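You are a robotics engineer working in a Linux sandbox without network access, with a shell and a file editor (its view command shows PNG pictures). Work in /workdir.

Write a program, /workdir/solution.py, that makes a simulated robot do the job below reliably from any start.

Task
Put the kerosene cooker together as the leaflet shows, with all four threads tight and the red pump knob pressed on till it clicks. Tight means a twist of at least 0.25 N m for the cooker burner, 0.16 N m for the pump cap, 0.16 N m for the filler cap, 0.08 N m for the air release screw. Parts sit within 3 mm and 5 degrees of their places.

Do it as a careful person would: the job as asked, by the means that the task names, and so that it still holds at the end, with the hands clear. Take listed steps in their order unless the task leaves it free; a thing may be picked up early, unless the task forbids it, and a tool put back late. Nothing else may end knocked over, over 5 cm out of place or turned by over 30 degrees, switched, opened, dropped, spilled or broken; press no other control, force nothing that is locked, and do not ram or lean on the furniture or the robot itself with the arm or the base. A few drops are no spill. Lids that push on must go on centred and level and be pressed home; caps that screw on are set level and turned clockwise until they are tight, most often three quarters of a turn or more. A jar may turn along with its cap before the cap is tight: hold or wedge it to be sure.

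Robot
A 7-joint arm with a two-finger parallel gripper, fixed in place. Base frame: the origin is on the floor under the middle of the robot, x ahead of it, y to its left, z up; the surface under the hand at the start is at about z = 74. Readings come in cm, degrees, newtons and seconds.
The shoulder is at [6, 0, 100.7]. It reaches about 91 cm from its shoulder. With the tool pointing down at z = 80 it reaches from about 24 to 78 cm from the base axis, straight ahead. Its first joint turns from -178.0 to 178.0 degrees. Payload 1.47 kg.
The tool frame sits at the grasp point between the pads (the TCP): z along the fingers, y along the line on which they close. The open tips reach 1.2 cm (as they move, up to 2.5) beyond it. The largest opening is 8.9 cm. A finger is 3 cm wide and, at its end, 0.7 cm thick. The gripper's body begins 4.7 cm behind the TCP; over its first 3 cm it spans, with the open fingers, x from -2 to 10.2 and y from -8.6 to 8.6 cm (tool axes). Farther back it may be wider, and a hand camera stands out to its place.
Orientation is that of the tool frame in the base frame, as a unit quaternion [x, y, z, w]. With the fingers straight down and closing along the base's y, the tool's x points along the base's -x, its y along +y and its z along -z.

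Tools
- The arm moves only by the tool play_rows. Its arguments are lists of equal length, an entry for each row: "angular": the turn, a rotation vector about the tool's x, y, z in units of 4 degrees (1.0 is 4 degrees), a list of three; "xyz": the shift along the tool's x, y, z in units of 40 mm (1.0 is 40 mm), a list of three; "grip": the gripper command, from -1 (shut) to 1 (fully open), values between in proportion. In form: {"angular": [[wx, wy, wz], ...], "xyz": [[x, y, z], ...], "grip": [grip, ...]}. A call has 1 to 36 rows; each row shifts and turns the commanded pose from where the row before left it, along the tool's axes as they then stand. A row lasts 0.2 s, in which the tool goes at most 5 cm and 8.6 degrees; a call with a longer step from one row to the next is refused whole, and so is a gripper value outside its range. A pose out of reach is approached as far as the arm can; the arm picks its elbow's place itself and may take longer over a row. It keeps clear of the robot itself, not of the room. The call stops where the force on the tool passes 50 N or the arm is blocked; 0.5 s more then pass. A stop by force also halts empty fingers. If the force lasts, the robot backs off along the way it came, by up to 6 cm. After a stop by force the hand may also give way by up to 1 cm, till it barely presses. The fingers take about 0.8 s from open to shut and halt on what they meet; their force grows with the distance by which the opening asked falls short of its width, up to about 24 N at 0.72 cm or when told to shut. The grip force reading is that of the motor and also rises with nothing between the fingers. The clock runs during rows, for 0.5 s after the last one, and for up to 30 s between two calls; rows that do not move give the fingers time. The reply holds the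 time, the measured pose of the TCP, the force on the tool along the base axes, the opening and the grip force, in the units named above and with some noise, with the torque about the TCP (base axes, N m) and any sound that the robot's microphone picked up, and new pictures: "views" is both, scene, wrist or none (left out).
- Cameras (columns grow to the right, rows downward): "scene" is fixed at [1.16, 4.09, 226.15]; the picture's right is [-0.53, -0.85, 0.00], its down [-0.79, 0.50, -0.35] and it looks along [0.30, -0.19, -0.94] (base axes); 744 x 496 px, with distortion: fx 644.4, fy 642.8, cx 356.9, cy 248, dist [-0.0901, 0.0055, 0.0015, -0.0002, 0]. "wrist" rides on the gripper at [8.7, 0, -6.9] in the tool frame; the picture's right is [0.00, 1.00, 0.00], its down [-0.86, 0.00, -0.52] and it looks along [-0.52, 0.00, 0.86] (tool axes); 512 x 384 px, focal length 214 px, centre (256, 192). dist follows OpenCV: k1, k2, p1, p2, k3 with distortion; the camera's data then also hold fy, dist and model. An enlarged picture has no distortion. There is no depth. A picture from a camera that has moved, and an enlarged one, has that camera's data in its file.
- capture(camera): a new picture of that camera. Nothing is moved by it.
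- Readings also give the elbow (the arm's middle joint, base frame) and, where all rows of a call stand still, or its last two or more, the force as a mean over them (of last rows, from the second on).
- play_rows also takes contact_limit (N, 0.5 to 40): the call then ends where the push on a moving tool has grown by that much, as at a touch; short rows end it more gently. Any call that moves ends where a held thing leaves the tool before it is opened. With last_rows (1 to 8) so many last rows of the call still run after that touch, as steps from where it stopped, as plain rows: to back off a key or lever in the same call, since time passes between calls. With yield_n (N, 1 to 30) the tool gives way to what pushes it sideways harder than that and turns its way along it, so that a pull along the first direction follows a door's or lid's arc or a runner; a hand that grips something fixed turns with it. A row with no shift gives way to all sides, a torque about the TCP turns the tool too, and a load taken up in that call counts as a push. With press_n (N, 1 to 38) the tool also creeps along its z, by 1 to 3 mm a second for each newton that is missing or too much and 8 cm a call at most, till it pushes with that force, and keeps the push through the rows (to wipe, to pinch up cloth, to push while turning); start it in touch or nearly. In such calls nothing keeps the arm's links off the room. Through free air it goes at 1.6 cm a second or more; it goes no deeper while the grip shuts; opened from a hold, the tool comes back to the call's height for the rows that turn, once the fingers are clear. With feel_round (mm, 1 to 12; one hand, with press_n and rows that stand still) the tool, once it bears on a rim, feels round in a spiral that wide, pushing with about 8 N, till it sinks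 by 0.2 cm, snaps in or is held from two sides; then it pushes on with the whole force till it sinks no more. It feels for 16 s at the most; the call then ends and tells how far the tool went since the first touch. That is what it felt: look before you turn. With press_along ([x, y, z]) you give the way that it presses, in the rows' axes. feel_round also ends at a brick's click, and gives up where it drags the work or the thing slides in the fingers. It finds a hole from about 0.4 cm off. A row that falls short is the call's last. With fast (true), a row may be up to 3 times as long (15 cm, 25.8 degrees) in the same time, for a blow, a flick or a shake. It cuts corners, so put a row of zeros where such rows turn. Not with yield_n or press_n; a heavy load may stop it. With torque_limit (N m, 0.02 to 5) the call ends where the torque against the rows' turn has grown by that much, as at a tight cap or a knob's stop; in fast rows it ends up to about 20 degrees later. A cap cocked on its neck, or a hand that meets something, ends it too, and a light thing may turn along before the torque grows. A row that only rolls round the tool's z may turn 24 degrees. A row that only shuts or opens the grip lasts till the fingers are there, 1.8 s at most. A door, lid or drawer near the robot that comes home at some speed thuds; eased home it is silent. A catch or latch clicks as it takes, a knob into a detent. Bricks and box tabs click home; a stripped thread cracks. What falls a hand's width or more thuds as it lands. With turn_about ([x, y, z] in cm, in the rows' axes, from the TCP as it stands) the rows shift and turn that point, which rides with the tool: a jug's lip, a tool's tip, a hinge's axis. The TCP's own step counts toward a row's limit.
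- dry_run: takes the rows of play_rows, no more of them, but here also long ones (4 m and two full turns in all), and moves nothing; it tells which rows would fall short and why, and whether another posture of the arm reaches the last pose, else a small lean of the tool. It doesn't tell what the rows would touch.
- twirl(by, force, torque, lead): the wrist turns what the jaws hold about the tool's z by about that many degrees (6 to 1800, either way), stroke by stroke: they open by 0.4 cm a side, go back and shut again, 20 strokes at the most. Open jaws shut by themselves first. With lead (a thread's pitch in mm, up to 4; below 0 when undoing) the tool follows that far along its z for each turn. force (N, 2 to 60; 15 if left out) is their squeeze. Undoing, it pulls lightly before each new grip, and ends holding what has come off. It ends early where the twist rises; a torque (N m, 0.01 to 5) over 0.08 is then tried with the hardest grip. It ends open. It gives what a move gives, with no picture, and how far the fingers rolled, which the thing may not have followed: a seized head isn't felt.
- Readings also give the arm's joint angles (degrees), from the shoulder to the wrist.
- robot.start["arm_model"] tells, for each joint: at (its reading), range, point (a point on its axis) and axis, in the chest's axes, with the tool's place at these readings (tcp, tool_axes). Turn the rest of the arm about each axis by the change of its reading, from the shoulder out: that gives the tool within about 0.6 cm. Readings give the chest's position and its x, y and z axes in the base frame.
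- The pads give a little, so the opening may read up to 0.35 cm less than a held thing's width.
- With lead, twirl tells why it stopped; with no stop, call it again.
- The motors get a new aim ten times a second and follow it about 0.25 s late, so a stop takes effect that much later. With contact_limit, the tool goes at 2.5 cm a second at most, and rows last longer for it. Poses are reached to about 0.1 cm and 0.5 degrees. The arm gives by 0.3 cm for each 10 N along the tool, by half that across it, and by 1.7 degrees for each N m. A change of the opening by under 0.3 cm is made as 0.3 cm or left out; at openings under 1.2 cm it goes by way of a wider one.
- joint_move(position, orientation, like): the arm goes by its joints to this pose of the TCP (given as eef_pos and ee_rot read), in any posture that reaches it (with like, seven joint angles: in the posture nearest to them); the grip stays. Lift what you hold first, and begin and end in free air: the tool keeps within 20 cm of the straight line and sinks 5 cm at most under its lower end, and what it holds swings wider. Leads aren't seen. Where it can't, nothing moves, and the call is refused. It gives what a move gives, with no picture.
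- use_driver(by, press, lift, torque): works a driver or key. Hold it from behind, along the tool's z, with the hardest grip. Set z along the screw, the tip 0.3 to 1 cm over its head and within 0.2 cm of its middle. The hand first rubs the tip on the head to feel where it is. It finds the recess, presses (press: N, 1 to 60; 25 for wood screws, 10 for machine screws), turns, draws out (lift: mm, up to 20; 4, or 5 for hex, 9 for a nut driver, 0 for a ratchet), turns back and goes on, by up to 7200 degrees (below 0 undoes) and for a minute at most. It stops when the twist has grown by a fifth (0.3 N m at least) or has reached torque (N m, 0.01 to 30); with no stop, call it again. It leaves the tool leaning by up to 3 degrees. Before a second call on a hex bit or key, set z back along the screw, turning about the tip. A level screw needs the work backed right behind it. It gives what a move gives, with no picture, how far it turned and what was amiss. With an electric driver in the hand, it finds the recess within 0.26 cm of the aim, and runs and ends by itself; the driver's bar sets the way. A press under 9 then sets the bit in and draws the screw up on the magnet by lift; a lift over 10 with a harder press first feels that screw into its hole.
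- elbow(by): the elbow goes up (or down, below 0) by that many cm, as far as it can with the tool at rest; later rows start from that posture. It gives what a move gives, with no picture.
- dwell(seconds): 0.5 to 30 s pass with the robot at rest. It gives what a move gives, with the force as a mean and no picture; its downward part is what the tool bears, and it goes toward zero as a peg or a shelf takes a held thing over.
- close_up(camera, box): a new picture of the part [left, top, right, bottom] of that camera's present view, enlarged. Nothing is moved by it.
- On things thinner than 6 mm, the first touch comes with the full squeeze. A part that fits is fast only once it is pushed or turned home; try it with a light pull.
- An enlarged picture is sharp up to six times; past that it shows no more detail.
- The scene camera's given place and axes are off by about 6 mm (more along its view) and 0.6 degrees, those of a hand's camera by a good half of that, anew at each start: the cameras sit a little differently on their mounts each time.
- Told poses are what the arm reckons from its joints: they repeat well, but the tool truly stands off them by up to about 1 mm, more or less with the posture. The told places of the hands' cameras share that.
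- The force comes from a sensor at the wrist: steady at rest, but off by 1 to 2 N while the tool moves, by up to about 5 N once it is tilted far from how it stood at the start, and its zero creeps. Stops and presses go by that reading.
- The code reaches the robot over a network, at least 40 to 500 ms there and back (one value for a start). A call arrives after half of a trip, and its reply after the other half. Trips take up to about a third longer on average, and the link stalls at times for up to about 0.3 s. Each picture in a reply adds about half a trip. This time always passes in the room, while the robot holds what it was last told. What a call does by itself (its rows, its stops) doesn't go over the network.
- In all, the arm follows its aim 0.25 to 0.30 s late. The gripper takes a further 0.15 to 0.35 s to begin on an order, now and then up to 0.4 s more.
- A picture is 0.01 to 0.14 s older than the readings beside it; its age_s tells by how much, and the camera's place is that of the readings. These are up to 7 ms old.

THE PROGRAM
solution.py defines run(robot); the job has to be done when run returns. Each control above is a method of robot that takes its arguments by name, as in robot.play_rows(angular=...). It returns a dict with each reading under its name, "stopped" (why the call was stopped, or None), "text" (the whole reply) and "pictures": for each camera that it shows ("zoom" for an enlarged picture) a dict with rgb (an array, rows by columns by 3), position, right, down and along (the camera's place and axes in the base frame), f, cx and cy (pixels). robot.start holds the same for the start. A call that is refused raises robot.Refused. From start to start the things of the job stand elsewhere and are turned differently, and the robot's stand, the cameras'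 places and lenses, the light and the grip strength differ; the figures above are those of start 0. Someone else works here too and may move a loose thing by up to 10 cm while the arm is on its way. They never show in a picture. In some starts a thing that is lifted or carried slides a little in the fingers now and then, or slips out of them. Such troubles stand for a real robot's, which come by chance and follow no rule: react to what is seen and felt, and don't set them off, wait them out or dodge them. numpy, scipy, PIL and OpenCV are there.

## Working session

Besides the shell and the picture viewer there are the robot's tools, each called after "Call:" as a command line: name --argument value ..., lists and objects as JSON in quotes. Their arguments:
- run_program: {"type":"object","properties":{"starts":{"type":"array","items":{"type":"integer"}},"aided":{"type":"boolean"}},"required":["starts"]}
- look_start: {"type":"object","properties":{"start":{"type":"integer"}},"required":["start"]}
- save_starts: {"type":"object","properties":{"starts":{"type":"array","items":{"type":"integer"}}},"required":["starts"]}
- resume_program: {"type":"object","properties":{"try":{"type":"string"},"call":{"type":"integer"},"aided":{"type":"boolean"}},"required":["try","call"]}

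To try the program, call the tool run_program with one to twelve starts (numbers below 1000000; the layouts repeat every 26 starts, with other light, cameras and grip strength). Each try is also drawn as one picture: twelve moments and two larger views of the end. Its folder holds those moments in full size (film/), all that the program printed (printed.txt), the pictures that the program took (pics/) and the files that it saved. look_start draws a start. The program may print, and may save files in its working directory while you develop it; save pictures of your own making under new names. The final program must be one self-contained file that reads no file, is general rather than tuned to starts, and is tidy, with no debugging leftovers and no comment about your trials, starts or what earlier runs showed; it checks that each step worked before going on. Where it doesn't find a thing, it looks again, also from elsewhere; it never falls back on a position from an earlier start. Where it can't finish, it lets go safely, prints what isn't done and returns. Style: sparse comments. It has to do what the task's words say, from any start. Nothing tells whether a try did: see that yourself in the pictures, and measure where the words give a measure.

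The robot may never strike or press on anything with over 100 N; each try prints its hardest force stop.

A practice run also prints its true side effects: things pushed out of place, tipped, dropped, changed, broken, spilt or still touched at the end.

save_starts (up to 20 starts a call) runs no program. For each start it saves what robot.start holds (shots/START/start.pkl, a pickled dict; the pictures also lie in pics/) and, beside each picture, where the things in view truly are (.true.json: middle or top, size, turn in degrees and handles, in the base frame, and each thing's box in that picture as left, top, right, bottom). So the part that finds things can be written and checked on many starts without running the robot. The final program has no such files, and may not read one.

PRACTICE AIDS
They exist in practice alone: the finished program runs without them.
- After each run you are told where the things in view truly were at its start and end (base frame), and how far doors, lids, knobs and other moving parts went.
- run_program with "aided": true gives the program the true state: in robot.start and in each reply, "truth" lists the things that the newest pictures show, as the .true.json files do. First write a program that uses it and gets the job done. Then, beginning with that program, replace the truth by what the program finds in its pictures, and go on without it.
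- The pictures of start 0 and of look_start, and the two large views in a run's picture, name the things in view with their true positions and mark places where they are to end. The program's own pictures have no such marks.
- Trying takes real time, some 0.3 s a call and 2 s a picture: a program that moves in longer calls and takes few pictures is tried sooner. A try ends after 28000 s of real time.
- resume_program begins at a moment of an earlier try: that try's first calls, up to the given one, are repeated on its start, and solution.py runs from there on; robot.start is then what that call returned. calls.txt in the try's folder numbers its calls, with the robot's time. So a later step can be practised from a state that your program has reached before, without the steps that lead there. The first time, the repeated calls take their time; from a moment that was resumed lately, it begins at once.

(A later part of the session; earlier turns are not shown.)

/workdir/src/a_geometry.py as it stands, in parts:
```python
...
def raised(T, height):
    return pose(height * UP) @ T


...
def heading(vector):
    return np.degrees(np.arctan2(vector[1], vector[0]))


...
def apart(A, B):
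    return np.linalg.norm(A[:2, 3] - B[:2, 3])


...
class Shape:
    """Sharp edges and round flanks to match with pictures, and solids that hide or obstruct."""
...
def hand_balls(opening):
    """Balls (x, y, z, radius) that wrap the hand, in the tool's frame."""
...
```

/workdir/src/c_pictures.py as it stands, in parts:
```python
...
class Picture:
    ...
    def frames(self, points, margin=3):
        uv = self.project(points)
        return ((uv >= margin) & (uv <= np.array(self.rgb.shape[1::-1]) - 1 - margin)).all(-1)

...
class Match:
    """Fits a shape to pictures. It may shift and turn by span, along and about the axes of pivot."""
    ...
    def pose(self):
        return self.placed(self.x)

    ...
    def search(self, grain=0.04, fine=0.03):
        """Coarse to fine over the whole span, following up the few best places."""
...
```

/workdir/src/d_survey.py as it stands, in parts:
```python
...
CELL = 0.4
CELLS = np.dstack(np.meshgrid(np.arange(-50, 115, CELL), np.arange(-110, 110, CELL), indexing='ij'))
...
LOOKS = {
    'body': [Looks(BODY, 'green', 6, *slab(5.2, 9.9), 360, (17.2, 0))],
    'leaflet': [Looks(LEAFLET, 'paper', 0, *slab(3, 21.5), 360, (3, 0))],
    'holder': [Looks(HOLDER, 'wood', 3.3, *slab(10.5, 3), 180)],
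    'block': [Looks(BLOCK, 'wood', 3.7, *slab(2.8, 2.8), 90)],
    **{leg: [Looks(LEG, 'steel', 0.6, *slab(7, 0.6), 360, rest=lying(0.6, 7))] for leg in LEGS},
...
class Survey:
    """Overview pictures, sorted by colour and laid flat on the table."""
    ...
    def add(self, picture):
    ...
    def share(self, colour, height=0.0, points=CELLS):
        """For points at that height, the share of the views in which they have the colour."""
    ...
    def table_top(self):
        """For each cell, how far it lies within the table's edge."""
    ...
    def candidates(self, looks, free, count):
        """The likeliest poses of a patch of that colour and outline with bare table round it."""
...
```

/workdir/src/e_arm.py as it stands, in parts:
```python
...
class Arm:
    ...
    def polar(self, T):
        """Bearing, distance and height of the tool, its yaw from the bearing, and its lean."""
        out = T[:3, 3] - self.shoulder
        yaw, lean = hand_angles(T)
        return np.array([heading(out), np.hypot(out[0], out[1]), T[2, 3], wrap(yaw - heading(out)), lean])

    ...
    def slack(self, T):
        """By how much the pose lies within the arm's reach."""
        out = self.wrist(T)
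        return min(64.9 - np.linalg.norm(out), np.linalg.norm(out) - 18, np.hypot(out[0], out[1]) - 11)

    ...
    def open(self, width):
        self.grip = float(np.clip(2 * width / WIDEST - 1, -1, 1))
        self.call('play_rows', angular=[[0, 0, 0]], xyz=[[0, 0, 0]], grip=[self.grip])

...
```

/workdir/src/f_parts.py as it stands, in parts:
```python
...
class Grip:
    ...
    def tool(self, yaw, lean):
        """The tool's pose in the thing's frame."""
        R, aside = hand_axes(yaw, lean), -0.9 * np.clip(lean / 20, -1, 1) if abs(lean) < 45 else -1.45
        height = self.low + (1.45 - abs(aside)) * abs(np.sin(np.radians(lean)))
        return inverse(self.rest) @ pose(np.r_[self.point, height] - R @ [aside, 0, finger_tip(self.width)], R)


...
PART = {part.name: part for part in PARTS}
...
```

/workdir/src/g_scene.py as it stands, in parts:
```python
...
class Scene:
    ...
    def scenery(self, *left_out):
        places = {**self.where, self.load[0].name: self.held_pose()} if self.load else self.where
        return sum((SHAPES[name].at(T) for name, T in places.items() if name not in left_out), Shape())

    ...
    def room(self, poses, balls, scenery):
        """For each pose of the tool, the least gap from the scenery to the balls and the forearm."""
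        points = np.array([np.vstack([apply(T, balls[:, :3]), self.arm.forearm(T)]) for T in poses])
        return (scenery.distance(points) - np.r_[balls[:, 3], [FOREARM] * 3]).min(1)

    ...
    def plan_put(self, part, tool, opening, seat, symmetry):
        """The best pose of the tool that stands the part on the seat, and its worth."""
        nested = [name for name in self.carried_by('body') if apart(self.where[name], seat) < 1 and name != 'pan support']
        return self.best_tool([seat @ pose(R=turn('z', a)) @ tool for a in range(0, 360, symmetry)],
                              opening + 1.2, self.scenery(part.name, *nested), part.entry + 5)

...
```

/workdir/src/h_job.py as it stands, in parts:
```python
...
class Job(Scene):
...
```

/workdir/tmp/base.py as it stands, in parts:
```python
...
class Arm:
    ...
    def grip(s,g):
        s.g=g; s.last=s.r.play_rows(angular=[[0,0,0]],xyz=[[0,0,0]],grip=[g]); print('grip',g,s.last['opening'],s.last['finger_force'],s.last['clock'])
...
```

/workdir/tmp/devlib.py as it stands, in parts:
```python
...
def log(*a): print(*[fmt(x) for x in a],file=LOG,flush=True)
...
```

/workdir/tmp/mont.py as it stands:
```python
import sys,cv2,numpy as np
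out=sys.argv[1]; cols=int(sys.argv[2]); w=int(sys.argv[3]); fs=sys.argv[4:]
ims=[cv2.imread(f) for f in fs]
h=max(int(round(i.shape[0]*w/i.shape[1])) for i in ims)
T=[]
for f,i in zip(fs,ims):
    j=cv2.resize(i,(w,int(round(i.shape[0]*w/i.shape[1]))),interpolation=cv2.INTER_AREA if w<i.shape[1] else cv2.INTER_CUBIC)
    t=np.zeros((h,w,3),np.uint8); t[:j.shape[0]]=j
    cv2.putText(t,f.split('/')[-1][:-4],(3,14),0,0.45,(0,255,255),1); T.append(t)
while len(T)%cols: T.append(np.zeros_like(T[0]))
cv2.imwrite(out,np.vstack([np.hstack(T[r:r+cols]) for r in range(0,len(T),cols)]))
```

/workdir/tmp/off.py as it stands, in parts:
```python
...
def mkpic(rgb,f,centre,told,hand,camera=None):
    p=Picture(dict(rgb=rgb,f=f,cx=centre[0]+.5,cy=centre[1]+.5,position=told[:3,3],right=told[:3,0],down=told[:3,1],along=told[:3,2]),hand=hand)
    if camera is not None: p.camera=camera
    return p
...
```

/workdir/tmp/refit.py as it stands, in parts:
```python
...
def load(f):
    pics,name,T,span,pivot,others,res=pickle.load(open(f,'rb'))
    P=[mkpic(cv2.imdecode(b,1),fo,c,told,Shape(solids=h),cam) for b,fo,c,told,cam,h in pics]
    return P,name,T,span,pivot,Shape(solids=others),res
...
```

```bash
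cd /workdir && python3 tmp/mont.py tmp/m.png 3 512 runs/019_start107/f062_0*.jpg runs/019_start107/f064_0*.jpg runs/019_start107/f065_0*.jpg runs/019_start107/f050_0*.jpg runs/019_start107/f051_0*.jpg runs/019_start107/f042_0*.jpg; grep "fit .* leg 1 score" runs/019_start107/log.txt | head -40 | cut -c1-120
```

```text
  fit 36 leg 1 score 0.72 n 93 x [-0.04, 0.0] at [26.13, 59.38, 74.6]
  fit 37 leg 1 score 0.69 n 93 x [0.0, -0.02] at [26.14, 59.36, 74.6]
  fit 38 leg 1 score 0.62 n 116 x [0.05] at [16.8, 42.58, 83.62]
  fit 39 leg 1 score 0.67 n 116 x [0.05, -0.02, 0.09] at [16.79, 42.57, 83.6]
  fit 40 leg 1 score 0.66 n 116 x [0.04, 0.05, 0.01, 0.23] at [16.8, 42.58, 83.63]
  fit 42 leg 1 score 0.73 n 89 x [-0.01, -0.0] at [16.88, 42.43, 75.2]
  fit 43 leg 1 score 0.75 n 93 x [-0.03, -0.03] at [22.37, 63.12, 74.6]
  fit 44 leg 1 score 0.72 n 93 x [-0.01, -0.01] at [22.36, 63.11, 74.6]
  fit 45 leg 1 score 0.47 n 116 x [0.02] at [27.95, 52.55, 83.64]
  fit 46 leg 1 score 0.5 n 114 x [0.03, -0.02, 0.12] at [27.93, 52.53, 83.62]
  fit 47 leg 1 score 0.43 n 110 x [-0.44, 0.04, -0.09, 6.01] at [27.44, 51.03, 83.61]
  fit 49 leg 1 score 0.68 n 89 x [-0.02, -0.03] at [27.91, 52.55, 75.2]
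  fit 50 leg 1 score 0.75 n 93 x [-0.06, 0.05] at [18.57, 66.96, 74.6]
  fit 51 leg 1 score 0.72 n 93 x [-0.01, -0.02] at [18.56, 66.94, 74.6]
  fit 52 leg 1 score 0.62 n 110 x [-0.02] at [26.76, 31.4, 83.57]
  fit 53 leg 1 score 0.64 n 110 x [-0.02, -0.02, 0.07] at [26.76, 31.39, 83.55]
  fit 54 leg 1 score 0.64 n 110 x [-0.06, -0.02, -0.07, -0.14] at [26.74, 31.37, 83.5]
  fit 56 leg 1 score 0.71 n 89 x [0.01, -0.0] at [27.04, 31.39, 75.2]
  fit 57 leg 1 score 0.7 n 93 x [-0.04, 0.01] at [14.82, 70.69, 74.6]
  fit 58 leg 1 score 0.69 n 93 x [-0.01, 0.02] at [14.81, 70.71, 74.6]
  fit 59 leg 1 score 0.75 n 98 x [0.02, 0.03] at [14.86, 70.69, 74.6]
  fit 60 leg 1 score 0.66 n 93 x [0.03, -0.0] at [14.88, 70.66, 74.6]
  fit 61 leg 1 score 0.69 n 93 x [-0.03, 0.01] at [14.85, 70.68, 74.6]
  fit 62 leg 1 score 0.33 n 108 x [0.03] at [38.07, 41.53, 83.65]
  fit 63 leg 1 score 0.42 n 110 x [0.09, -0.1, 0.16] at [38.0, 41.54, 83.55]
  fit 64 leg 1 score 0.46 n 110 x [-0.44, 0.09, -0.17, 7.29] at [37.02, 39.99, 83.6]
  fit 66 leg 1 score 0.35 n 109 x [0.0] at [37.05, 40.04, 83.69]
  fit 67 leg 1 score 0.54 n 97 x [-0.0, -0.08, -5.25] at [37.61, 40.91, 83.47]
  fit 68 leg 1 score 0.51 n 99 x [-0.07, -0.0, -0.12, -4.51] at [37.5, 40.73, 83.44]
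  fit 70 leg 1 score 0.27 n 100 x [0.13] at [37.48, 40.99, 83.46]
  fit 71 leg 1 score 0.49 n 107 x [-0.02, -0.22, -2.77] at [37.9, 41.37, 83.21]
  fit 72 leg 1 score 0.39 n 115 x [0.04, -0.02, 0.03, 3.46] at [37.25, 40.36, 83.58]
  fit 74 leg 1 score 0.37 n 111 x [-0.01] at [38.14, 41.62, 83.76]
  fit 75 leg 1 score 0.45 n 110 x [0.02, 0.21, 7.34] at [37.32, 40.37, 84.14]
  fit 76 leg 1 score 0.4 n 110 x [0.0, 0.02, 0.34, 10.73] at [36.97, 39.8, 84.41]
  fit 78 leg 1 score 0.31 n 104 x [0.01] at [37.3, 40.4, 84.01]
  fit 79 leg 1 score 0.54 n 84 x [0.0, 0.04, -6.73] at [38.02, 41.53, 83.89]
  fit 80 leg 1 score 0.53 n 88 x [-0.15, 0.01, -0.06, -5.5] at [37.81, 41.19, 83.81]
  fit 82 leg 1 score 0.25 n 102 x [-0.03] at [38.01, 41.48, 83.95]
  fit 83 leg 1 score 0.48 n 102 x [-0.02, -0.18, -0.79] at [38.09, 41.62, 83.76]
```

View /workdir/tmp/m.png

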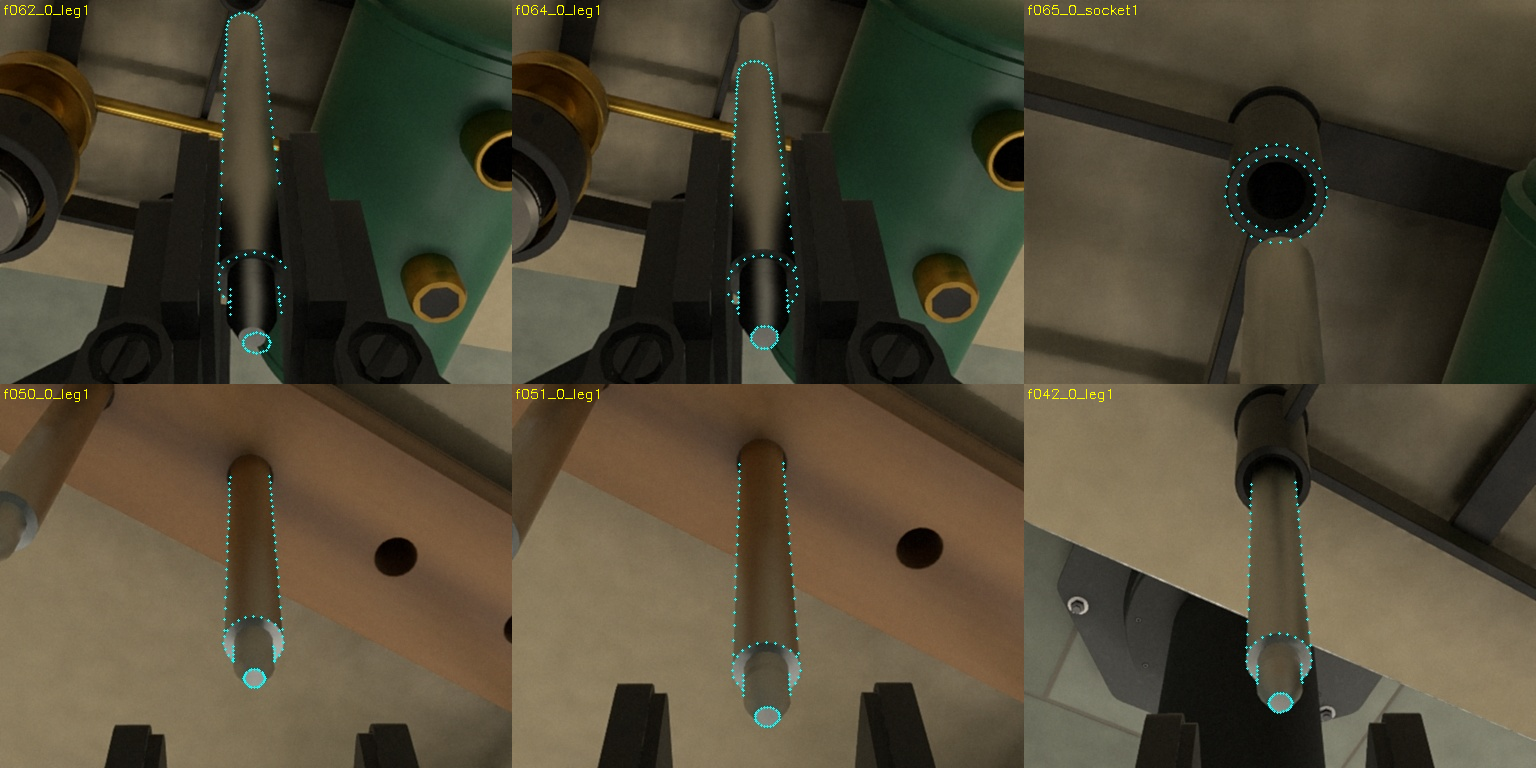

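```bash
cd /workdir && cat > tmp/inhand.py <<'E'
import re,sys,ast
for f in sys.argv[1:]:
    L=[l for l in open(f+'/log.txt') if l.startswith('  fit')]
    P=[re.match(r'  fit (\d+) (.*) score ([-\d.]+) n (\d+) x (\[.*?\]) at',l).groups() for l in L]
    for a,b,c in zip(P,P[1:],P[2:]):
        xa,xb,xc=[ast.literal_eval(p[4]) for p in (a,b,c)]
        if len(xa)==1 and len(xb)==3 and len(xc)==4:
            if abs(xb[1])>.12 or abs(xb[2])>1.5 or float(c[2])>float(a[2])+.08 or float(a[2])<.45: print(f[-3:],a[0],a[1],a[2],xa,'|',b[2],xb,'|',c[2],xc)
E
python3 tmp/inhand.py runs/019_*; grep -h "left the tool" runs/019_*/log.txt | cut -c1-200
```

```text
104 50 leg 1 0.52 [-0.01] | 0.66 [-0.0, -0.05, 0.02] | 0.66 [0.02, -0.0, -0.03, 0.08]
104 79 air screw 0.47 [0.07] | 0.63 [0.06, -0.03, 2.91] | 0.63 [-0.04, 0.07, -0.07, 3.21]
104 86 air screw 0.34 [0.05] | 0.6 [0.03, 0.08, -1.65] | 0.61 [-0.14, 0.02, -0.06, -2.63]
105 89 filler cap 0.38 [-0.0] | 0.46 [-0.0, 0.02, 1.51] | 0.56 [-0.03, 0.0, -0.04, 0.4]
105 96 plunger 0.41 [-0.02] | 0.61 [-0.02, -0.23, -2.0] | 0.61 [-0.05, -0.02, -0.26, -2.26]
105 103 pump cap 0.43 [0.03] | 0.7 [0.04, -0.22, 2.58] | 0.73 [0.05, 0.03, 0.04, -1.19]
106 52 leg 1 0.46 [-0.09] | 0.68 [-0.08, 0.07, 0.07] | 0.71 [-0.11, -0.08, -0.02, -0.32]
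106 97 plunger 0.44 [0.03] | 0.61 [0.03, -0.04, -1.37] | 0.57 [-0.13, 0.02, 0.14, -4.18]
106 101 plunger 0.51 [-0.0] | 0.64 [0.0, -0.32, 2.81] | 0.58 [-0.04, -0.0, -0.12, 0.91]
107 3 spirit cup 0.54 [0.02] | 0.64 [0.01, -0.02, -1.16] | 0.7 [-0.04, 0.01, -0.11, -0.6]
107 62 leg 1 0.33 [0.03] | 0.42 [0.09, -0.1, 0.16] | 0.46 [-0.44, 0.09, -0.17, 7.29]
107 66 leg 1 0.35 [0.0] | 0.54 [-0.0, -0.08, -5.25] | 0.51 [-0.07, -0.0, -0.12, -4.51]
107 70 leg 1 0.27 [0.13] | 0.49 [-0.02, -0.22, -2.77] | 0.39 [0.04, -0.02, 0.03, 3.46]
107 74 leg 1 0.37 [-0.01] | 0.45 [0.02, 0.21, 7.34] | 0.4 [0.0, 0.02, 0.34, 10.73]
107 78 leg 1 0.31 [0.01] | 0.54 [0.0, 0.04, -6.73] | 0.53 [-0.15, 0.01, -0.06, -5.5]
107 82 leg 1 0.25 [-0.03] | 0.48 [-0.02, -0.18, -0.79] | 0.45 [-0.88, 0.03, -1.15, -3.5]
107 86 leg 1 0.26 [-0.02] | 0.44 [0.02, 0.06, 7.77] | 0.39 [-0.88, 0.03, -1.1, -1.09]
107 90 leg 1 0.39 [0.0] | 0.39 [0.0, 0.02, 0.61] | 0.28 [-0.08, 0.18, 0.69, 9.19]
107 94 leg 1 0.15 [-0.02] | 0.37 [0.01, -0.06, 2.8] | 0.32 [0.23, 0.2, 0.88, 11.1]
107 98 leg 1 0.31 [0.1] | 0.39 [0.01, -0.23, 2.6] | 0.5 [0.61, -0.03, -1.88, 4.02]
107 102 leg 1 0.34 [0.01] | 0.5 [-0.02, 1.02, -0.46] | 0.52 [-0.17, -0.0, 0.69, -0.83]
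107 106 leg 1 0.26 [0.03] | 0.45 [0.04, -1.14, 2.88] | 0.44 [0.07, 0.04, -1.03, 3.1]
107 110 leg 1 0.25 [-0.06] | 0.41 [-0.04, -1.0, 2.66] | 0.44 [-0.13, -0.03, -0.6, 1.85]
107 114 leg 1 0.33 [0.0] | 0.4 [0.01, -0.21, 0.84] | 0.43 [0.04, 0.01, -0.43, 1.11]
107 118 leg 1 0.3 [-0.02] | 0.41 [0.01, -0.42, 1.54] | 0.41 [-0.17, 0.02, -0.9, 1.18]
108 10 burner 0.52 [-0.03] | 0.61 [-0.02, -0.03, -0.26] | 0.64 [-0.05, -0.02, -0.11, 1.58]
108 24 outer cap 0.41 [-0.03] | 0.64 [-0.03, -0.08, 1.2] | 0.67 [0.1, -0.02, 0.01, 0.23]
108 31 wind ring 0.49 [-0.04] | 0.58 [-0.04, 0.04, -0.89] | 0.59 [-0.02, -0.04, 0.02, -0.75]
108 83 air screw 0.6 [0.0] | 0.64 [0.0, 0.02, -1.64] | 0.66 [-0.13, 0.0, -0.12, -2.17]
108 97 plunger 0.45 [-0.0] | 0.63 [-0.01, -0.02, -0.9] | 0.58 [-0.24, -0.01, -0.02, -3.76]
109 3 spirit cup 0.52 [0.01] | 0.62 [-0.0, -0.02, -0.63] | 0.63 [0.04, -0.0, -0.02, 0.47]
109 24 outer cap 0.21 [0.0] | 0.63 [0.01, -0.39, -0.03] | 0.63 [-0.02, 0.01, -0.41, 0.19]
109 52 leg 1 0.36 [-0.03] | 0.56 [-0.04, -0.19, 0.24] | 0.6 [-0.4, -0.04, -0.5, -1.31]
109 66 pan support 0.58 [-0.06] | 0.64 [-0.02, -0.06, 0.03] | 0.68 [-0.07, -0.02, -0.08, -0.13]
109 74 air screw 0.46 [0.02] | 0.56 [0.01, 0.05, -0.46] | 0.56 [0.04, 0.01, 0.09, -0.81]
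109 81 air screw 0.5 [-0.0] | 0.51 [0.0, -0.07, -5.56] | 0.59 [-0.24, 0.0, -0.28, -3.9]
109 95 plunger 0.6 [-0.02] | 0.72 [-0.02, -0.05, -1.23] | 0.72 [0.09, -0.02, 0.05, -0.71]
110 81 air screw 0.54 [-0.02] | 0.65 [-0.02, 0.04, -2.2] | 0.68 [-0.13, -0.02, -0.08, -2.15]
110 95 plunger 0.53 [-0.06] | 0.68 [-0.06, -0.03, -1.44] | 0.68 [0.08, -0.06, 0.04, -0.99]
110 107 pump cap 0.45 [0.0] | 0.66 [0.0, -0.01, 3.18] | 0.65 [0.13, 0.0, 0.1, 2.06]
111 68 pan support 0.33 [-0.02] | 0.72 [-0.02, -0.06, 2.29] | 0.72 [0.02, -0.01, -0.05, 2.35]
    . 287 584.8s rows 5  [65.64, -18.09, 92.49] F [-0.3, 0.4, 0.6] M [-0.06, -0.05, -0.01] o 0.0 22.3  ['stopped in row 5: the held thing left the tool; the commanded pose is now the measured one']
    . 308 579.3s rows 5  [14.75, 70.67, 92.52] F [0.8, 0.2, -0.4] M [-0.05, 0.13, -0.01] o 0.0 22.7  ['stopped in row 5: the held thing left the tool; the commanded pose is now the measured one']
    . 195 330.0s rows 24  [11.82, 55.2, 83.93] F [0.1, 1.0, 0.9] M [-0.15, 0.01, 0.01] o 0.0 20.1 ['q', 67, 26, 19, 107, -11, 49, 1] ['stopped in row 1: the held thing left the tool; the commanded pos
!! TROUBLE stopped on the way (stopped in row 1: the held thing left the tool; the commanded pose is now the measured one)
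```

```bash
cd /workdir && cat > tmp/audit.py <<'E'
"""forces, contacts, thread totals"""
import re,sys,ast
for f in sys.argv[1:]:
    part=None; out=[]; th={}
    for l in open(f+'/log.txt'):
        if l.startswith('== '): part=l[3:].strip()
        m=re.match(r'    \. (\d+) ([\d.]+)s (\w+) (\d*) ?(\{.*?\})? ?(\[.*?\]) F (\[.*?\]) M (\[.*?\]) o ([-\d.]+)',l)
        if m:
            F=ast.literal_eval(m[7]); M=ast.literal_eval(m[8]); n=sum(x*x for x in F)**.5
            opt=m[5] or ''
            if 'torque_limit' in opt:
                s=re.search(r'stopped in row (\d+)',l); th.setdefault(part,[0,0,0])[0]+=15*int(s[1] if s else m[4])
            if part in th and abs(M[2])>abs(th[part][1]): th[part][1]=M[2]; th[part][2]=ast.literal_eval(m[6])[2]
            if n>9 and 'press_n' not in opt and not(part=='knob'): out.append(f'{part}#{m[1]}:{n:.0f}N')
            if 'out of reach' in l and m[3]!='elbow': out.append(f'{part}#{m[1]}:short')
            if 'feel_round' in l: out.append(f'{part}#{m[1]}:feel')
            h=re.search(r"heard: [^']*",l)
            if h: out.append(f'{part}#{m[1]}:{h[0]}')
        if l.startswith('!!'): out.append('!!'+l[11:].strip()[:28])
    print(f[5:],th); print('    ',' '.join(out[:24]))
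E
python3 tmp/audit.py runs/019_*; tail -qn1 runs/019_*/log.txt
```

```text
019_start104 {'burner': [1560, 0.64, 86.13], 'air screw': [2280, 0.79, 89.52]}
     !!the burner is not where it w burner#198:9N !!the leg 1 is not where it wa filler cap#535:25N filler cap#536:24N filler cap#538:25N filler cap#539:24N filler cap#540:24N filler cap#541:24N filler cap#542:25N filler cap#543:24N filler cap#544:24N !!the filler cap is not where  filler cap#567:24N filler cap#568:24N filler cap#570:23N filler cap#571:23N filler cap#572:23N filler cap#573:23N filler cap#574:23N filler cap#575:23N filler cap#576:23N !!the filler cap is not where  filler cap#599:26N
019_start105 {'burner': [1560, -0.41, 86.16], 'air screw': [2265, -0.16, 89.54], 'filler cap': [1140, 0.27, 88.1], 'pump cap': [1170, 0.23, 88.13]}
     spirit cup#82:12N knob#620:heard: snap knob#623:short END None#626:short END None#628:short
019_start106 {'burner': [1530, 0.42, 86.1], 'air screw': [2235, 0.16, 89.49], 'filler cap': [1155, 0.28, 88.04], 'pump cap': [1200, 0.26, 88.18]}
     knob#646:heard: snap
019_start107 {'burner': [1560, 0.41, 86.15]}
     !!the leg 4 is not where it wa leg 4#363:feel leg 4#372:feel !!the body is not where it was leg 4#408:feel leg 4#417:feel !!the body is not where it was leg 4#460:feel leg 4#469:feel !!the body is not where it was leg 4#528:feel !!the body is not where it was
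019_start108 {'burner': [1575, -0.48, 86.12], 'air screw': [2280, 0.3, 89.53], 'filler cap': [1140, 0.28, 88.05], 'pump cap': [1140, -0.28, 88.15]}
     knob#611:heard: snap
019_start109 {'burner': [1560, 0.36, 86.13], 'air screw': [2265, 0.16, 89.47], 'filler cap': [1140, 0.3, 88.06], 'pump cap': [1155, 0.29, 88.19]}
     knob#622:heard: snap
019_start110 {'burner': [1605, 0.42, 86.18], 'air screw': [2235, 0.15, 89.52], 'filler cap': [1155, -0.28, 88.08], 'pump cap': [1155, -0.27, 88.23]}
     knob#634:heard: snap
019_start111 {'burner': [1560, 0.38, 86.16]}
     !!stopped on the way (stopped  air screw#388:14N !!the air screw is not where i !!the air screw is not where i !!the air screw is out of reac !!the air screw is out of reac !!the air screw is out of reac
cpu 233.08
cpu 216.95
cpu 193.42
cpu 428.15
cpu 199.79
cpu 193.86
cpu 193.96
cpu 223.15
```

```bash
cd /workdir && for r in 104 108; do grep -v dwell runs/019_start$r/log.txt | grep -B2 -A5 "torque_limit.*stopped" | cut -c1-175 | head -42; done; sed -n '/^== knob/,$p' runs/019_start105/log.txt | tail -22 | cut -c1-220
```

```text
    . 200 393.6s rows 11  [35.5, -29.88, 85.93] F [-0.4, 0.2, 0.4] M [-0.02, -0.06, 0.0] o 5.79 0.1 ['q', -25, 0, -21, 137, 0, 43, -120] 
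    . 201 396.2s rows 1  [35.47, -29.84, 86.15] F [-1.84, 1.04, 2.53] M [-0.07, -0.03, -0.05] o 4.61 26.0  
    . 202 397.7s rows 16 {'torque_limit': 0.3525} [35.44, -29.84, 86.14] F [0.2, 0.4, -0.5] M [-0.09, -0.09, -0.54] o 4.61 26.9  ['stopped in row 3: the torque grew by the amo
    . 203 399.4s rows 3  [35.45, -29.84, 86.13] F [0.4, -0.7, -2.7] M [-0.46, -0.58, 0.24] o 4.61 26.6  
    . 204 401.0s rows 3  [35.45, -29.84, 86.13] F [-3.4, 1.3, 3.0] M [-0.1, -0.14, 0.64] o 4.61 27.0  
    . 205 402.8s rows 1  [35.45, -29.83, 86.12] F [-0.41, 0.23, 0.41] M [-0.04, -0.03, 0.0] o 5.79 0.0  
    . 206 404.4s rows 3  [35.44, -29.84, 92.18] F [-0.1, 0.3, 0.6] M [-0.04, -0.03, 0.0] o 5.79 0.0  
  fit 16 burner score 0.7 n 186 x [0.01, -0.03] at [35.48, -29.81, 79.5]
--
    . 522 1111.8s rows 8  [42.56, -46.79, 89.57] F [0.8, 0.3, 1.4] M [-0.05, 0.11, 0.0] o 4.19 0.1  
    . 523 1113.8s rows 1  [42.58, -46.8, 89.54] F [0.92, -0.36, 1.3] M [-0.04, 0.08, -0.01] o 0.51 25.9  
    . 524 1117.5s rows 12 {'torque_limit': 0.14} [42.65, -46.73, 89.52] F [0.4, -0.4, 1.1] M [0.01, 0.06, 0.38] o 0.51 26.3  ['stopped in row 12: the torque grew by the amount
    . 525 1119.1s rows 3  [42.65, -46.73, 89.52] F [0.0, -0.5, 1.5] M [0.03, 0.06, 0.79] o 0.58 26.5  
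    . 526 1120.9s rows 1  [42.65, -46.73, 89.52] F [0.47, 0.03, 1.25] M [-0.07, 0.14, 0.0] o 4.19 0.0  
    . 527 1122.7s rows 3  [42.64, -46.76, 95.5] F [0.6, 0.3, 1.7] M [-0.07, 0.08, 0.0] o 4.19 0.1  
  fit 90 air screw score 0.66 n 143 x [-0.01, -0.03, 1.48] at [42.58, -46.8, 85.2]
## saved done air screw 529
    . 149 240.7s rows 11  [48.46, 5.0, 85.89] F [0.0, -0.2, 0.3] M [0.0, 0.0, -0.01] o 5.81 0.0 ['q', 2, 1, 5, 135, 0, 44, -120] 
    . 150 242.6s rows 1  [48.5, 5.01, 86.13] F [-1.68, -0.38, 3.33] M [-0.03, 0.03, 0.0] o 4.56 27.2  
    . 151 243.7s rows 17 {'torque_limit': 0.3525} [48.5, 5.0, 86.12] F [-0.5, -0.1, -0.1] M [0.08, -0.21, -0.48] o 4.56 27.1  ['stopped in row 3: the torque grew by the amount
    . 152 244.9s rows 3  [48.5, 5.0, 86.12] F [1.7, 0.3, -1.5] M [-0.01, 0.15, 0.35] o 4.56 26.9  
    . 153 246.5s rows 1  [48.5, 5.0, 86.13] F [-0.05, -0.11, -0.11] M [-0.02, 0.01, -0.01] o 5.81 0.1  
    . 154 247.7s rows 3  [48.45, 5.0, 92.1] F [-0.2, -0.1, 0.0] M [-0.01, -0.02, -0.01] o 5.81 0.1  
  fit 14 burner score 0.64 n 186 x [-0.05, 0.01] at [48.47, 5.02, 79.5]
## saved done burner 156
--
    . 453 757.0s rows 8  [43.29, -12.62, 89.52] F [-0.4, 0.4, 0.1] M [-0.07, -0.08, -0.02] o 4.22 0.1  
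    . 454 758.9s rows 1  [43.3, -12.63, 89.53] F [-0.08, 0.12, 0.14] M [-0.05, -0.08, -0.03] o 0.51 26.1  
    . 455 759.9s rows 12 {'torque_limit': 0.14} [43.34, -12.55, 89.53] F [1.4, 2.1, 0.4] M [-0.04, -0.04, 0.13] o 0.51 26.2  ['stopped in row 2: the torque grew by the amount 
    . 456 761.0s rows 3  [43.33, -12.55, 89.53] F [1.4, 2.2, 0.1] M [0.0, -0.07, 0.3] o 0.51 26.6  
    . 457 762.5s rows 1  [43.28, -12.63, 89.53] F [0.14, 0.48, 0.13] M [-0.01, -0.06, -0.01] o 4.22 0.1  
    . 458 763.7s rows 3  [43.32, -12.67, 95.5] F [-0.1, 0.1, 0.2] M [-0.03, -0.05, -0.02] o 4.22 0.0  
  fit 87 air screw score 0.62 n 142 x [-0.02, 0.01, 0.34] at [43.31, -12.63, 85.2]
## saved done air screw 460
--
    . 499 844.2s rows 10  [49.48, -12.13, 88.08] F [-0.6, -0.1, 0.1] M [-0.01, -0.1, -0.02] o 4.39 0.0 ['q', -16, 3, 0, 128, 0, 49, -120] 
    . 500 845.9s rows 1  [49.47, -12.15, 88.08] F [-0.35, -0.15, 0.34] M [0.01, -0.05, -0.02] o 3.16 27.9  
    . 501 848.3s rows 16 {'torque_limit': 0.24000000000000002} [49.47, -12.15, 88.05] F [-0.6, 0.3, 0.3] M [-0.06, -0.07, -0.09] o 3.16 27.6  ['stopped in row 10: the torque g
    . 502 849.5s rows 3  [49.47, -12.15, 88.05] F [-0.5, -0.4, 0.2] M [-0.02, -0.06, 0.28] o 3.16 27.9  
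    . 503 850.7s rows 1  [49.47, -12.15, 88.05] F [-0.36, -0.15, 0.21] M [-0.01, -0.07, -0.02] o 4.35 0.0  
    . 504 851.9s rows 3  [49.41, -12.16, 94.05] F [-0.3, -0.1, 0.1] M [0.0, -0.08, -0.01] o 4.35 0.1  
  fit 94 filler cap score 0.64 n 90 x [-0.03, 0.01] at [49.46, -12.15, 85.1]
## saved done filler cap 506
--
    . 575 977.1s rows 11  [55.85, -11.63, 88.2] F [0.0, -0.1, 0.3] M [0.0, -0.02, -0.02] o 4.39 0.1 ['q', -20, 14, 7, 115, -2, 52, -119] 
    . 576 978.3s rows 1  [55.88, -11.64, 88.19] F [0.65, -0.05, 0.37] M [0.03, -0.04, 0.0] o 3.16 28.1  
    . 577 981.2s rows 17 {'torque_limit': 0.24000000000000002} [55.9, -11.66, 88.15] F [1.0, 0.3, 0.0] M [0.02, -0.07, -0.28] o 3.13 27.5  ['stopped in row 10: the torque grew
    . 578 982.4s rows 3  [55.89, -11.66, 88.15] F [0.0, -0.3, 0.2] M [-0.03, -0.04, 0.26] o 3.13 28.6  
    . 579 983.6s rows 1  [55.89, -11.66, 88.15] F [-0.15, -0.11, 0.24] M [-0.01, -0.06, -0.03] o 4.45 0.0  
    . 580 984.8s rows 3  [55.81, -11.63, 94.18] F [-0.4, 0.0, 0.3] M [-0.01, -0.08, -0.02] o 4.45 0.1  
  fit 109 pump cap score 0.72 n 59 x [-0.03, 0.02] at [55.81, -11.61, 85.2]
## saved done pump cap 582
    . 611 1057.8s dwell   [74.43, -11.69, 94.12] F [-0.97, 0.19, 0.03] M [-0.01, -0.15, -0.01] o 0.0 17.2  
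    . 612 1058.6s rows 1  [74.37, -11.59, 94.13] F [-0.9, 0.1, 0.0] M [-0.01, -0.15, -0.02] o 0.0 17.4  
    . 613 1059.7s dwell   [74.37, -11.58, 94.14] F [-0.99, 0.21, 0.07] M [-0.02, -0.14, -0.02] o 0.0 16.8  
    . 614 1060.5s rows 1  [74.43, -11.69, 94.14] F [-0.9, 0.3, 0.0] M [-0.04, -0.13, -0.02] o 0.0 16.9  
    . 615 1061.6s dwell   [74.43, -11.69, 94.14] F [-0.89, 0.21, 0.02] M [-0.03, -0.14, -0.02] o 0.0 16.8  
    . 616 1062.4s rows 1  [74.44, -11.51, 94.1] F [-1.0, 0.4, 0.2] M [-0.06, -0.15, -0.02] o 0.0 17.2  
    . 617 1063.5s dwell   [74.44, -11.52, 94.12] F [-0.97, 0.27, 0.16] M [-0.03, -0.17, -0.02] o 0.0 17.3  
    . 618 1064.3s rows 1  [74.43, -11.66, 94.15] F [-1.0, 0.2, 0.1] M [-0.02, -0.16, -0.01] o 0.0 17.2  
    . 619 1066.9s rows 10 {'contact_limit': 4} [74.46, -11.66, 93.27] F [-1.0, 0.3, 1.0] M [-0.04, -0.12, -0.01] o 0.0 16.8  ['stopped in row 10: the force on the tool chang']
    . 620 1069.5s rows 10 {'press_n': 20} [74.46, -11.69, 93.12] F [-4.18, 0.32, 16.13] M [0.02, 0.11, -0.01] o 0.0 16.3  ['heard: snap']
    . 621 1071.1s rows 5  [74.46, -11.64, 93.14] F [-1.4, 0.1, 4.1] M [-0.01, -0.08, -0.01] o 0.0 16.0  
    . 622 1072.5s rows 1  [74.41, -11.66, 92.83] F [-1.24, 0.24, 1.92] M [-0.02, -0.16, -0.01] o 3.81 0.1  
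    . 623 1073.7s rows 3  [74.38, -11.65, 95.95] F [-1.0, 0.2, 0.1] M [-0.03, -0.15, -0.01] o 3.81 0.1  ['out of reach, approached as far as the arm can: row 2 (row 2: the arm is stretched; short by 0.9 cm and 0.0 degree
    . 624 1074.8s dwell   [74.37, -11.64, 95.94] F [-1.08, 0.24, 0.13] M [-0.01, -0.19, -0.02] o 3.81 0.1  
  fit 115 knob score 0.66 n 114 x [0.01, 0.0] at [74.42, -11.63, 88.75]
## saved done knob 625
== END None
## saved trouble 625
    . 626 1076.1s rows 8  [74.28, -11.6, 96.34] F [-1.2, 0.2, 0.1] M [-0.03, -0.18, -0.01] o 3.81 0.0  ['out of reach, approached as far as the arm can: row 1 (row 1: the arm is stretched; short by 0.7 cm and 0.0 degrees
    . 627 1077.7s rows 1  [74.28, -11.59, 96.31] F [-1.14, 0.21, 0.03] M [-0.02, -0.17, -0.01] o 8.83 0.2  
    . 628 1078.5s rows 5  [74.14, -11.58, 96.65] F [-1.0, 0.2, -0.2] M [-0.02, -0.15, -0.01] o 8.83 0.2  ['out of reach, approached as far as the arm can: row 1 (row 1: the arm is stretched; short by 1.6 cm and 0.0 degre
cpu 216.95
```

```bash
cd /workdir && cat > tmp/fake.py <<'E'
exec(open('/workdir/tmp/off.py').read())
class Fake:
    Refused=KeyError
def fake(path):
    a,j,n=pickle.load(open(path,'rb')); arm=Arm.__new__(Arm); arm.__dict__.update(a); arm.robot=Fake()
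    arm.state=pickle.load(open('/workdir/shots/0/start.pkl','rb'))
    job=Job(arm); job.__dict__.update(j); job.load=job.load and (PART[job.load[0]],job.load[1]); return job
E
cat > tmp/t5.py <<'E'
exec(open('/workdir/tmp/fake.py').read())
job=fake('runs/019_start104/s0529.pkl'); arm=job.arm; part=PART['filler cap']; here=job.where[part.name]
sc=job.scenery(part.name)
for lean in (0,8,15,22,28,34,42,-8,-16,-24,-32):
    out=[]
    for yaw in range(-165,166,15):
        b=arm.polar(here)[0]; T=pose(here[:3,3])@part.grip.tool(b+yaw,lean)
        g=job.room([raised(T,h) for h in (0,1.5,3,5,8,12)],hand_balls(4.8),sc).min()
        out.append(f'{g:4.1f}' if min(arm.slack(T),arm.slack(raised(T,7)))>.7 else '   .')
    w,put=job.plan_put(part,part.grip.tool(0,lean),3.2,job.where['body']@part.seat,15)
    print(f'{lean:3d}',' '.join(out),'put',round(w,1))
E
python3 tmp/t5.py; python3 tmp/mont.py tmp/m.png 2 744 runs/019_start104/film/*1[01]* 2>&1; ls runs/019_start104/film
```

```text
  0 -1.1 -0.6 -1.6 -1.7 -1.6 -1.6 -1.8 -1.8 -1.1 -2.4 -1.4 -1.2 -2.1 -1.4 -1.6 -1.7 -1.6 -1.6 -1.8 -1.8 -1.1 -1.2 -1.4 put 3.1
  8 -2.1 -2.2 -2.1 -2.0 -1.8 -1.5 -1.8 -2.4 -1.1 -2.2 -1.0 -1.1 -1.9 -1.7 -1.0 -1.9 -1.5 -1.8 -2.1 -2.1 -2.1 -2.0 -2.0 put 3.1
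 15 -2.8 -2.8 -2.8 -2.6 -2.4 -1.9 -1.7 -2.2    .    .    .    .    .    .    . -1.6 -1.6 -2.3 -2.7 -2.8 -2.8 -2.8 -2.5 put 3.1
 22 -3.2 -3.2 -3.2 -3.2 -2.9 -1.8 -1.6 -1.4    .    .    .    .    .    .    . -1.2 -1.8 -2.5 -3.5 -3.1 -3.1 -3.2 -3.6 put 3.1
 28 -3.3 -3.8 -3.3 -3.4 -2.4 -1.7 -0.8    .    .    .    .    .    .    .    .    . -1.8 -2.8 -3.3 -3.6 -3.3 -3.5 -3.4 put 3.1
 34 -2.9 -3.2 -3.1 -3.0 -1.8 -1.4 -0.6    .    .    .    .    .    .    .    .    . -1.7 -3.0 -2.9 -3.6 -3.7 -3.3 -3.2 put 3.1
 42 -3.8 -3.6 -2.7 -2.8 -1.6 -1.5 -0.1    .    .    .    .    .    .    .    .    . -1.3 -3.3 -4.0 -3.5 -2.7 -3.1 -2.8 put 3.1
 -8  0.2  0.2 -1.0 -1.9 -1.5 -1.8 -2.1 -2.1 -1.9 -2.5 -2.3 -1.1 -2.6 -1.9 -2.1 -2.0 -1.8 -1.5 -1.8 -1.5 -0.2  0.2  0.0 put 3.1
-16    .    .    . -1.5 -1.6 -2.4 -2.7 -2.8 -2.8 -2.8 -2.7 -2.7 -2.8 -2.8 -2.8 -2.7 -2.5 -1.9 -1.7 -0.7    .    .    . put 3.1
-24    .    .    . -1.1 -1.7 -2.6 -3.4 -3.0 -3.5 -3.4 -3.5 -3.4 -3.4 -3.4 -3.0 -3.3 -2.7 -1.9 -1.3 -0.0    .    .    . put 3.1
-32    .    .    .    . -1.9 -2.9 -3.1 -3.7 -3.4 -3.1 -3.3 -3.7 -2.8 -3.1 -3.5 -3.1 -2.0 -1.6 -0.6    .    .    .    . put 3.1
00_0s.png
01_37s.png
02_86s.png
03_162s.png
04_235s.png
05_328s.png
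06_502s.png
07_696s.png
08_913s.png
09_1068s.png
10_1253s.png
11_1424s.png
```

```bash
cd /workdir && for r in runs/019_*; do echo $r $(grep -o "missing \[[^]]*\] {'leaflet': [^]]*\]\|missing \['leaflet[^]]*\]" $r/log.txt | head -1); done; python3 - <<'E'
import json,numpy as np
for n in range(26):
    for c in('scene','wrist'):
        t=json.load(open(f'shots/{n}/pics/000_{c}.true.json')); t=t if isinstance(t,list) else t['things']
        for x in t:
            if x['name']=='leaflet':
                a=np.radians(x['yaw']+90); print(n,c,np.round(np.array(x['centre'][:2])-7.4*np.array([np.cos(a),np.sin(a)]),1),x['yaw']+90,x['size'])
E
python3 - <<'E'
from PIL import Image
im=Image.open('/workdir/runs/019_start104/film/10_1253s.png'); print(im.size)
E
```

```text
runs/019_start104 missing ['leaflet', 'outer cap']
runs/019_start105 missing [] {'leaflet': [31.0, -46.1, 0, 0]
runs/019_start106 missing [] {'leaflet': [58.3, 50.5, 45, 0]
runs/019_start107 missing ['leaflet']
runs/019_start108 missing [] {'leaflet': [72.1, -9.7, -4, 0]
runs/019_start109 missing [] {'leaflet': [45.9, 64.7, 39, 0]
runs/019_start110 missing [] {'leaflet': [70.0, -8.3, 11, 0]
runs/019_start111 missing [] {'leaflet': [71.1, 44.5, 45, 0]
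(640, 400)
```

View /workdir/runs/019_start105/film.png

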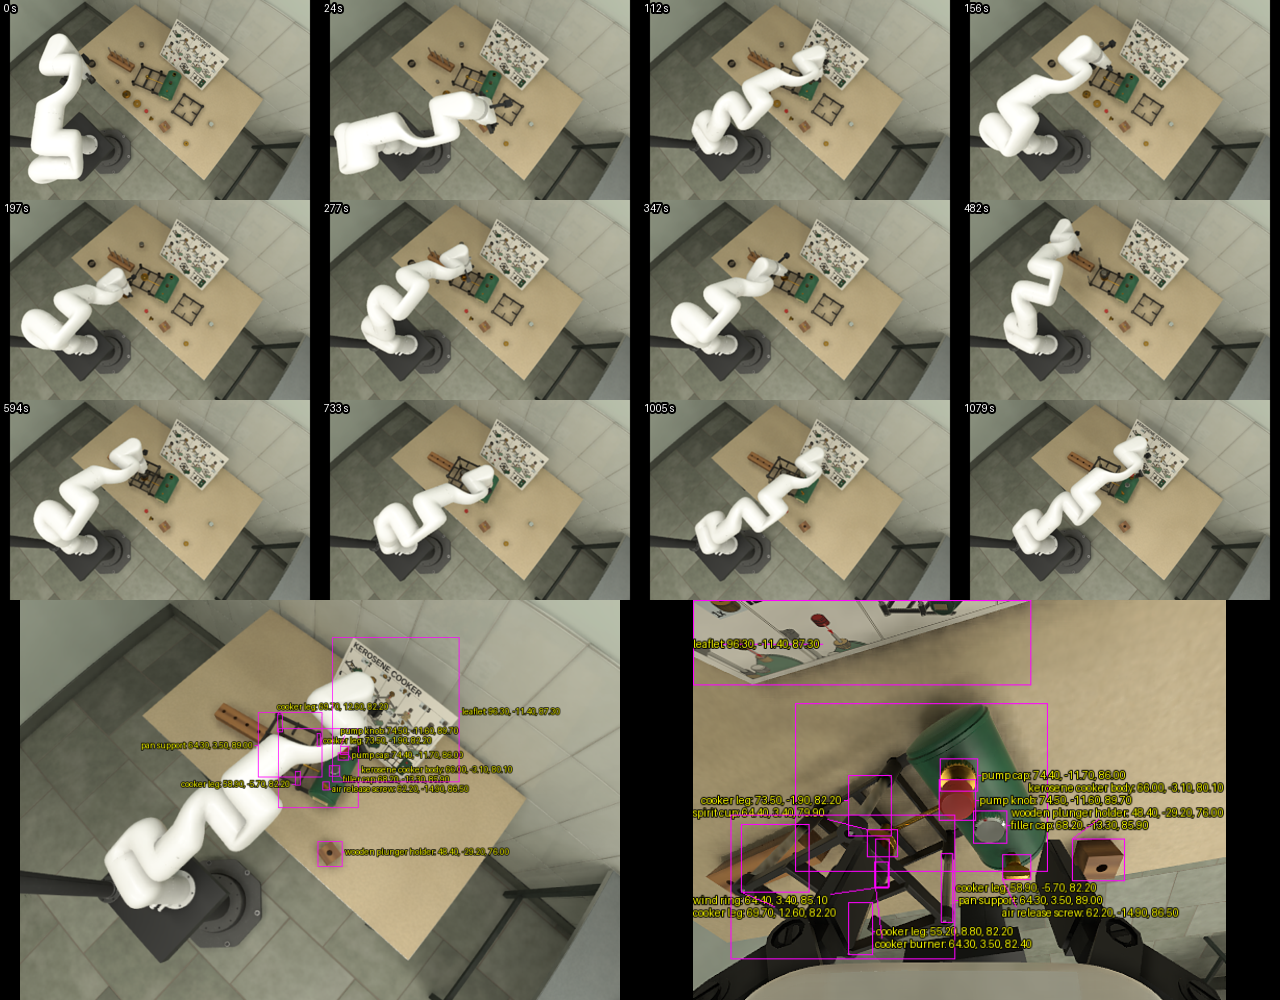

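```bash
cd /workdir && cat >> tmp/fake.py <<'E'
def survey_of(f):
    pics,tint,names,w,c,after=pickle.load(open(f,'rb')); S=Survey()
    for b,fo,ce,told,cam,h in pics: S.add(mkpic(cv2.imdecode(b,1),fo,ce,told,Shape(solids=h),cam))
    return S,names,w,c,after
E
cat > tmp/t6.py <<'E'
exec(open('/workdir/tmp/fake.py').read())
ims=[]
for r in (104,105,107):
    f=glob.glob(f'runs/019_start{r}/n*_13.pkl')[0]; S,names,w,c,after=survey_of(f)
    im=np.dstack([S.share('green'),S.share('bare')*.5,S.share('paper')]); ims.append(np.uint8(255*im[::-1,::-1]))
    inland=S.table_top(); L=LOOKS['leaflet'][0]
    for fit,T in S.candidates(L,np.float32(inland>-10),6):
        near = sorted([p for p, _ in S.views if p.frames(T[:3, 3])], key=lambda p: apart(p.camera, T))
        m=Match(near[:3],L.shape,T@L.offset,L.span,T).search(.14,.04)
        print(r,round(fit,2),np.round(T[:2,3]),round(heading(T[:3,0])),'inl',round(inland[tuple(np.round((T[:2,3]-CELLS[0,0])/CELL).astype(int))],1),round(m.score,2),m.count,len(L.shape.edges),len(near))
    ims.append(cv2.resize(np.hstack([p.rgb[:,:,::-1] for p,_ in sorted(S.views,key=lambda v:heading(-v[0].eye+[6,0,0])%360,reverse=True)]),(1100,413)))
cv2.imwrite('tmp/m.png',np.vstack([np.hstack([ims[i],ims[i+1]]) for i in (0,2,4)]))
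E
python3 tmp/t6.py
```

```text
104 0.88 [55. 17.] 135 inl -3.1 0.2 69 100 2
104 0.88 [55. 17.] -45 inl -3.4 0.16 59 100 2
104 0.87 [50. 12.] 135 inl -3.1 0.08 96 100 3
104 0.86 [58. 20.] 135 inl -3.4 0.22 69 100 2
104 0.86 [50. 12.] -45 inl -3.1 0.1 92 100 3
104 0.85 [58. 20.] -45 inl -3.4 0.19 65 100 2
105 0.89 [ 37. -46.] 180 inl -3.2 0.17 63 100 2
105 0.89 [ 37. -46.] 0 inl -3.2 0.28 58 100 2
105 0.88 [ 90. -11.] 177 inl 12.6 0.0 0 100 1
105 0.88 [ 90. -11.] -3 inl 12.6 0.84 30 100 1
105 0.85 [37. 39.] 180 inl -3.2 0.14 77 100 3
105 0.85 [37. 39.] 0 inl -3.2 0.31 57 100 3
107 0.96 [88. -8.] -45 inl -2.8 0.27 19 100 1
107 0.96 [ 84. -12.] 135 inl -3.4 0.67 22 100 1
107 0.95 [88. -9.] 135 inl -3.1 0.66 23 100 1
107 0.95 [ 85. -11.] -45 inl -3.1 0.23 18 100 1
107 0.92 [66. 52.] -120 inl 15.6 0.25 60 100 2
107 0.92 [66. 52.] 61 inl 15.6 0.84 50 100 2
```

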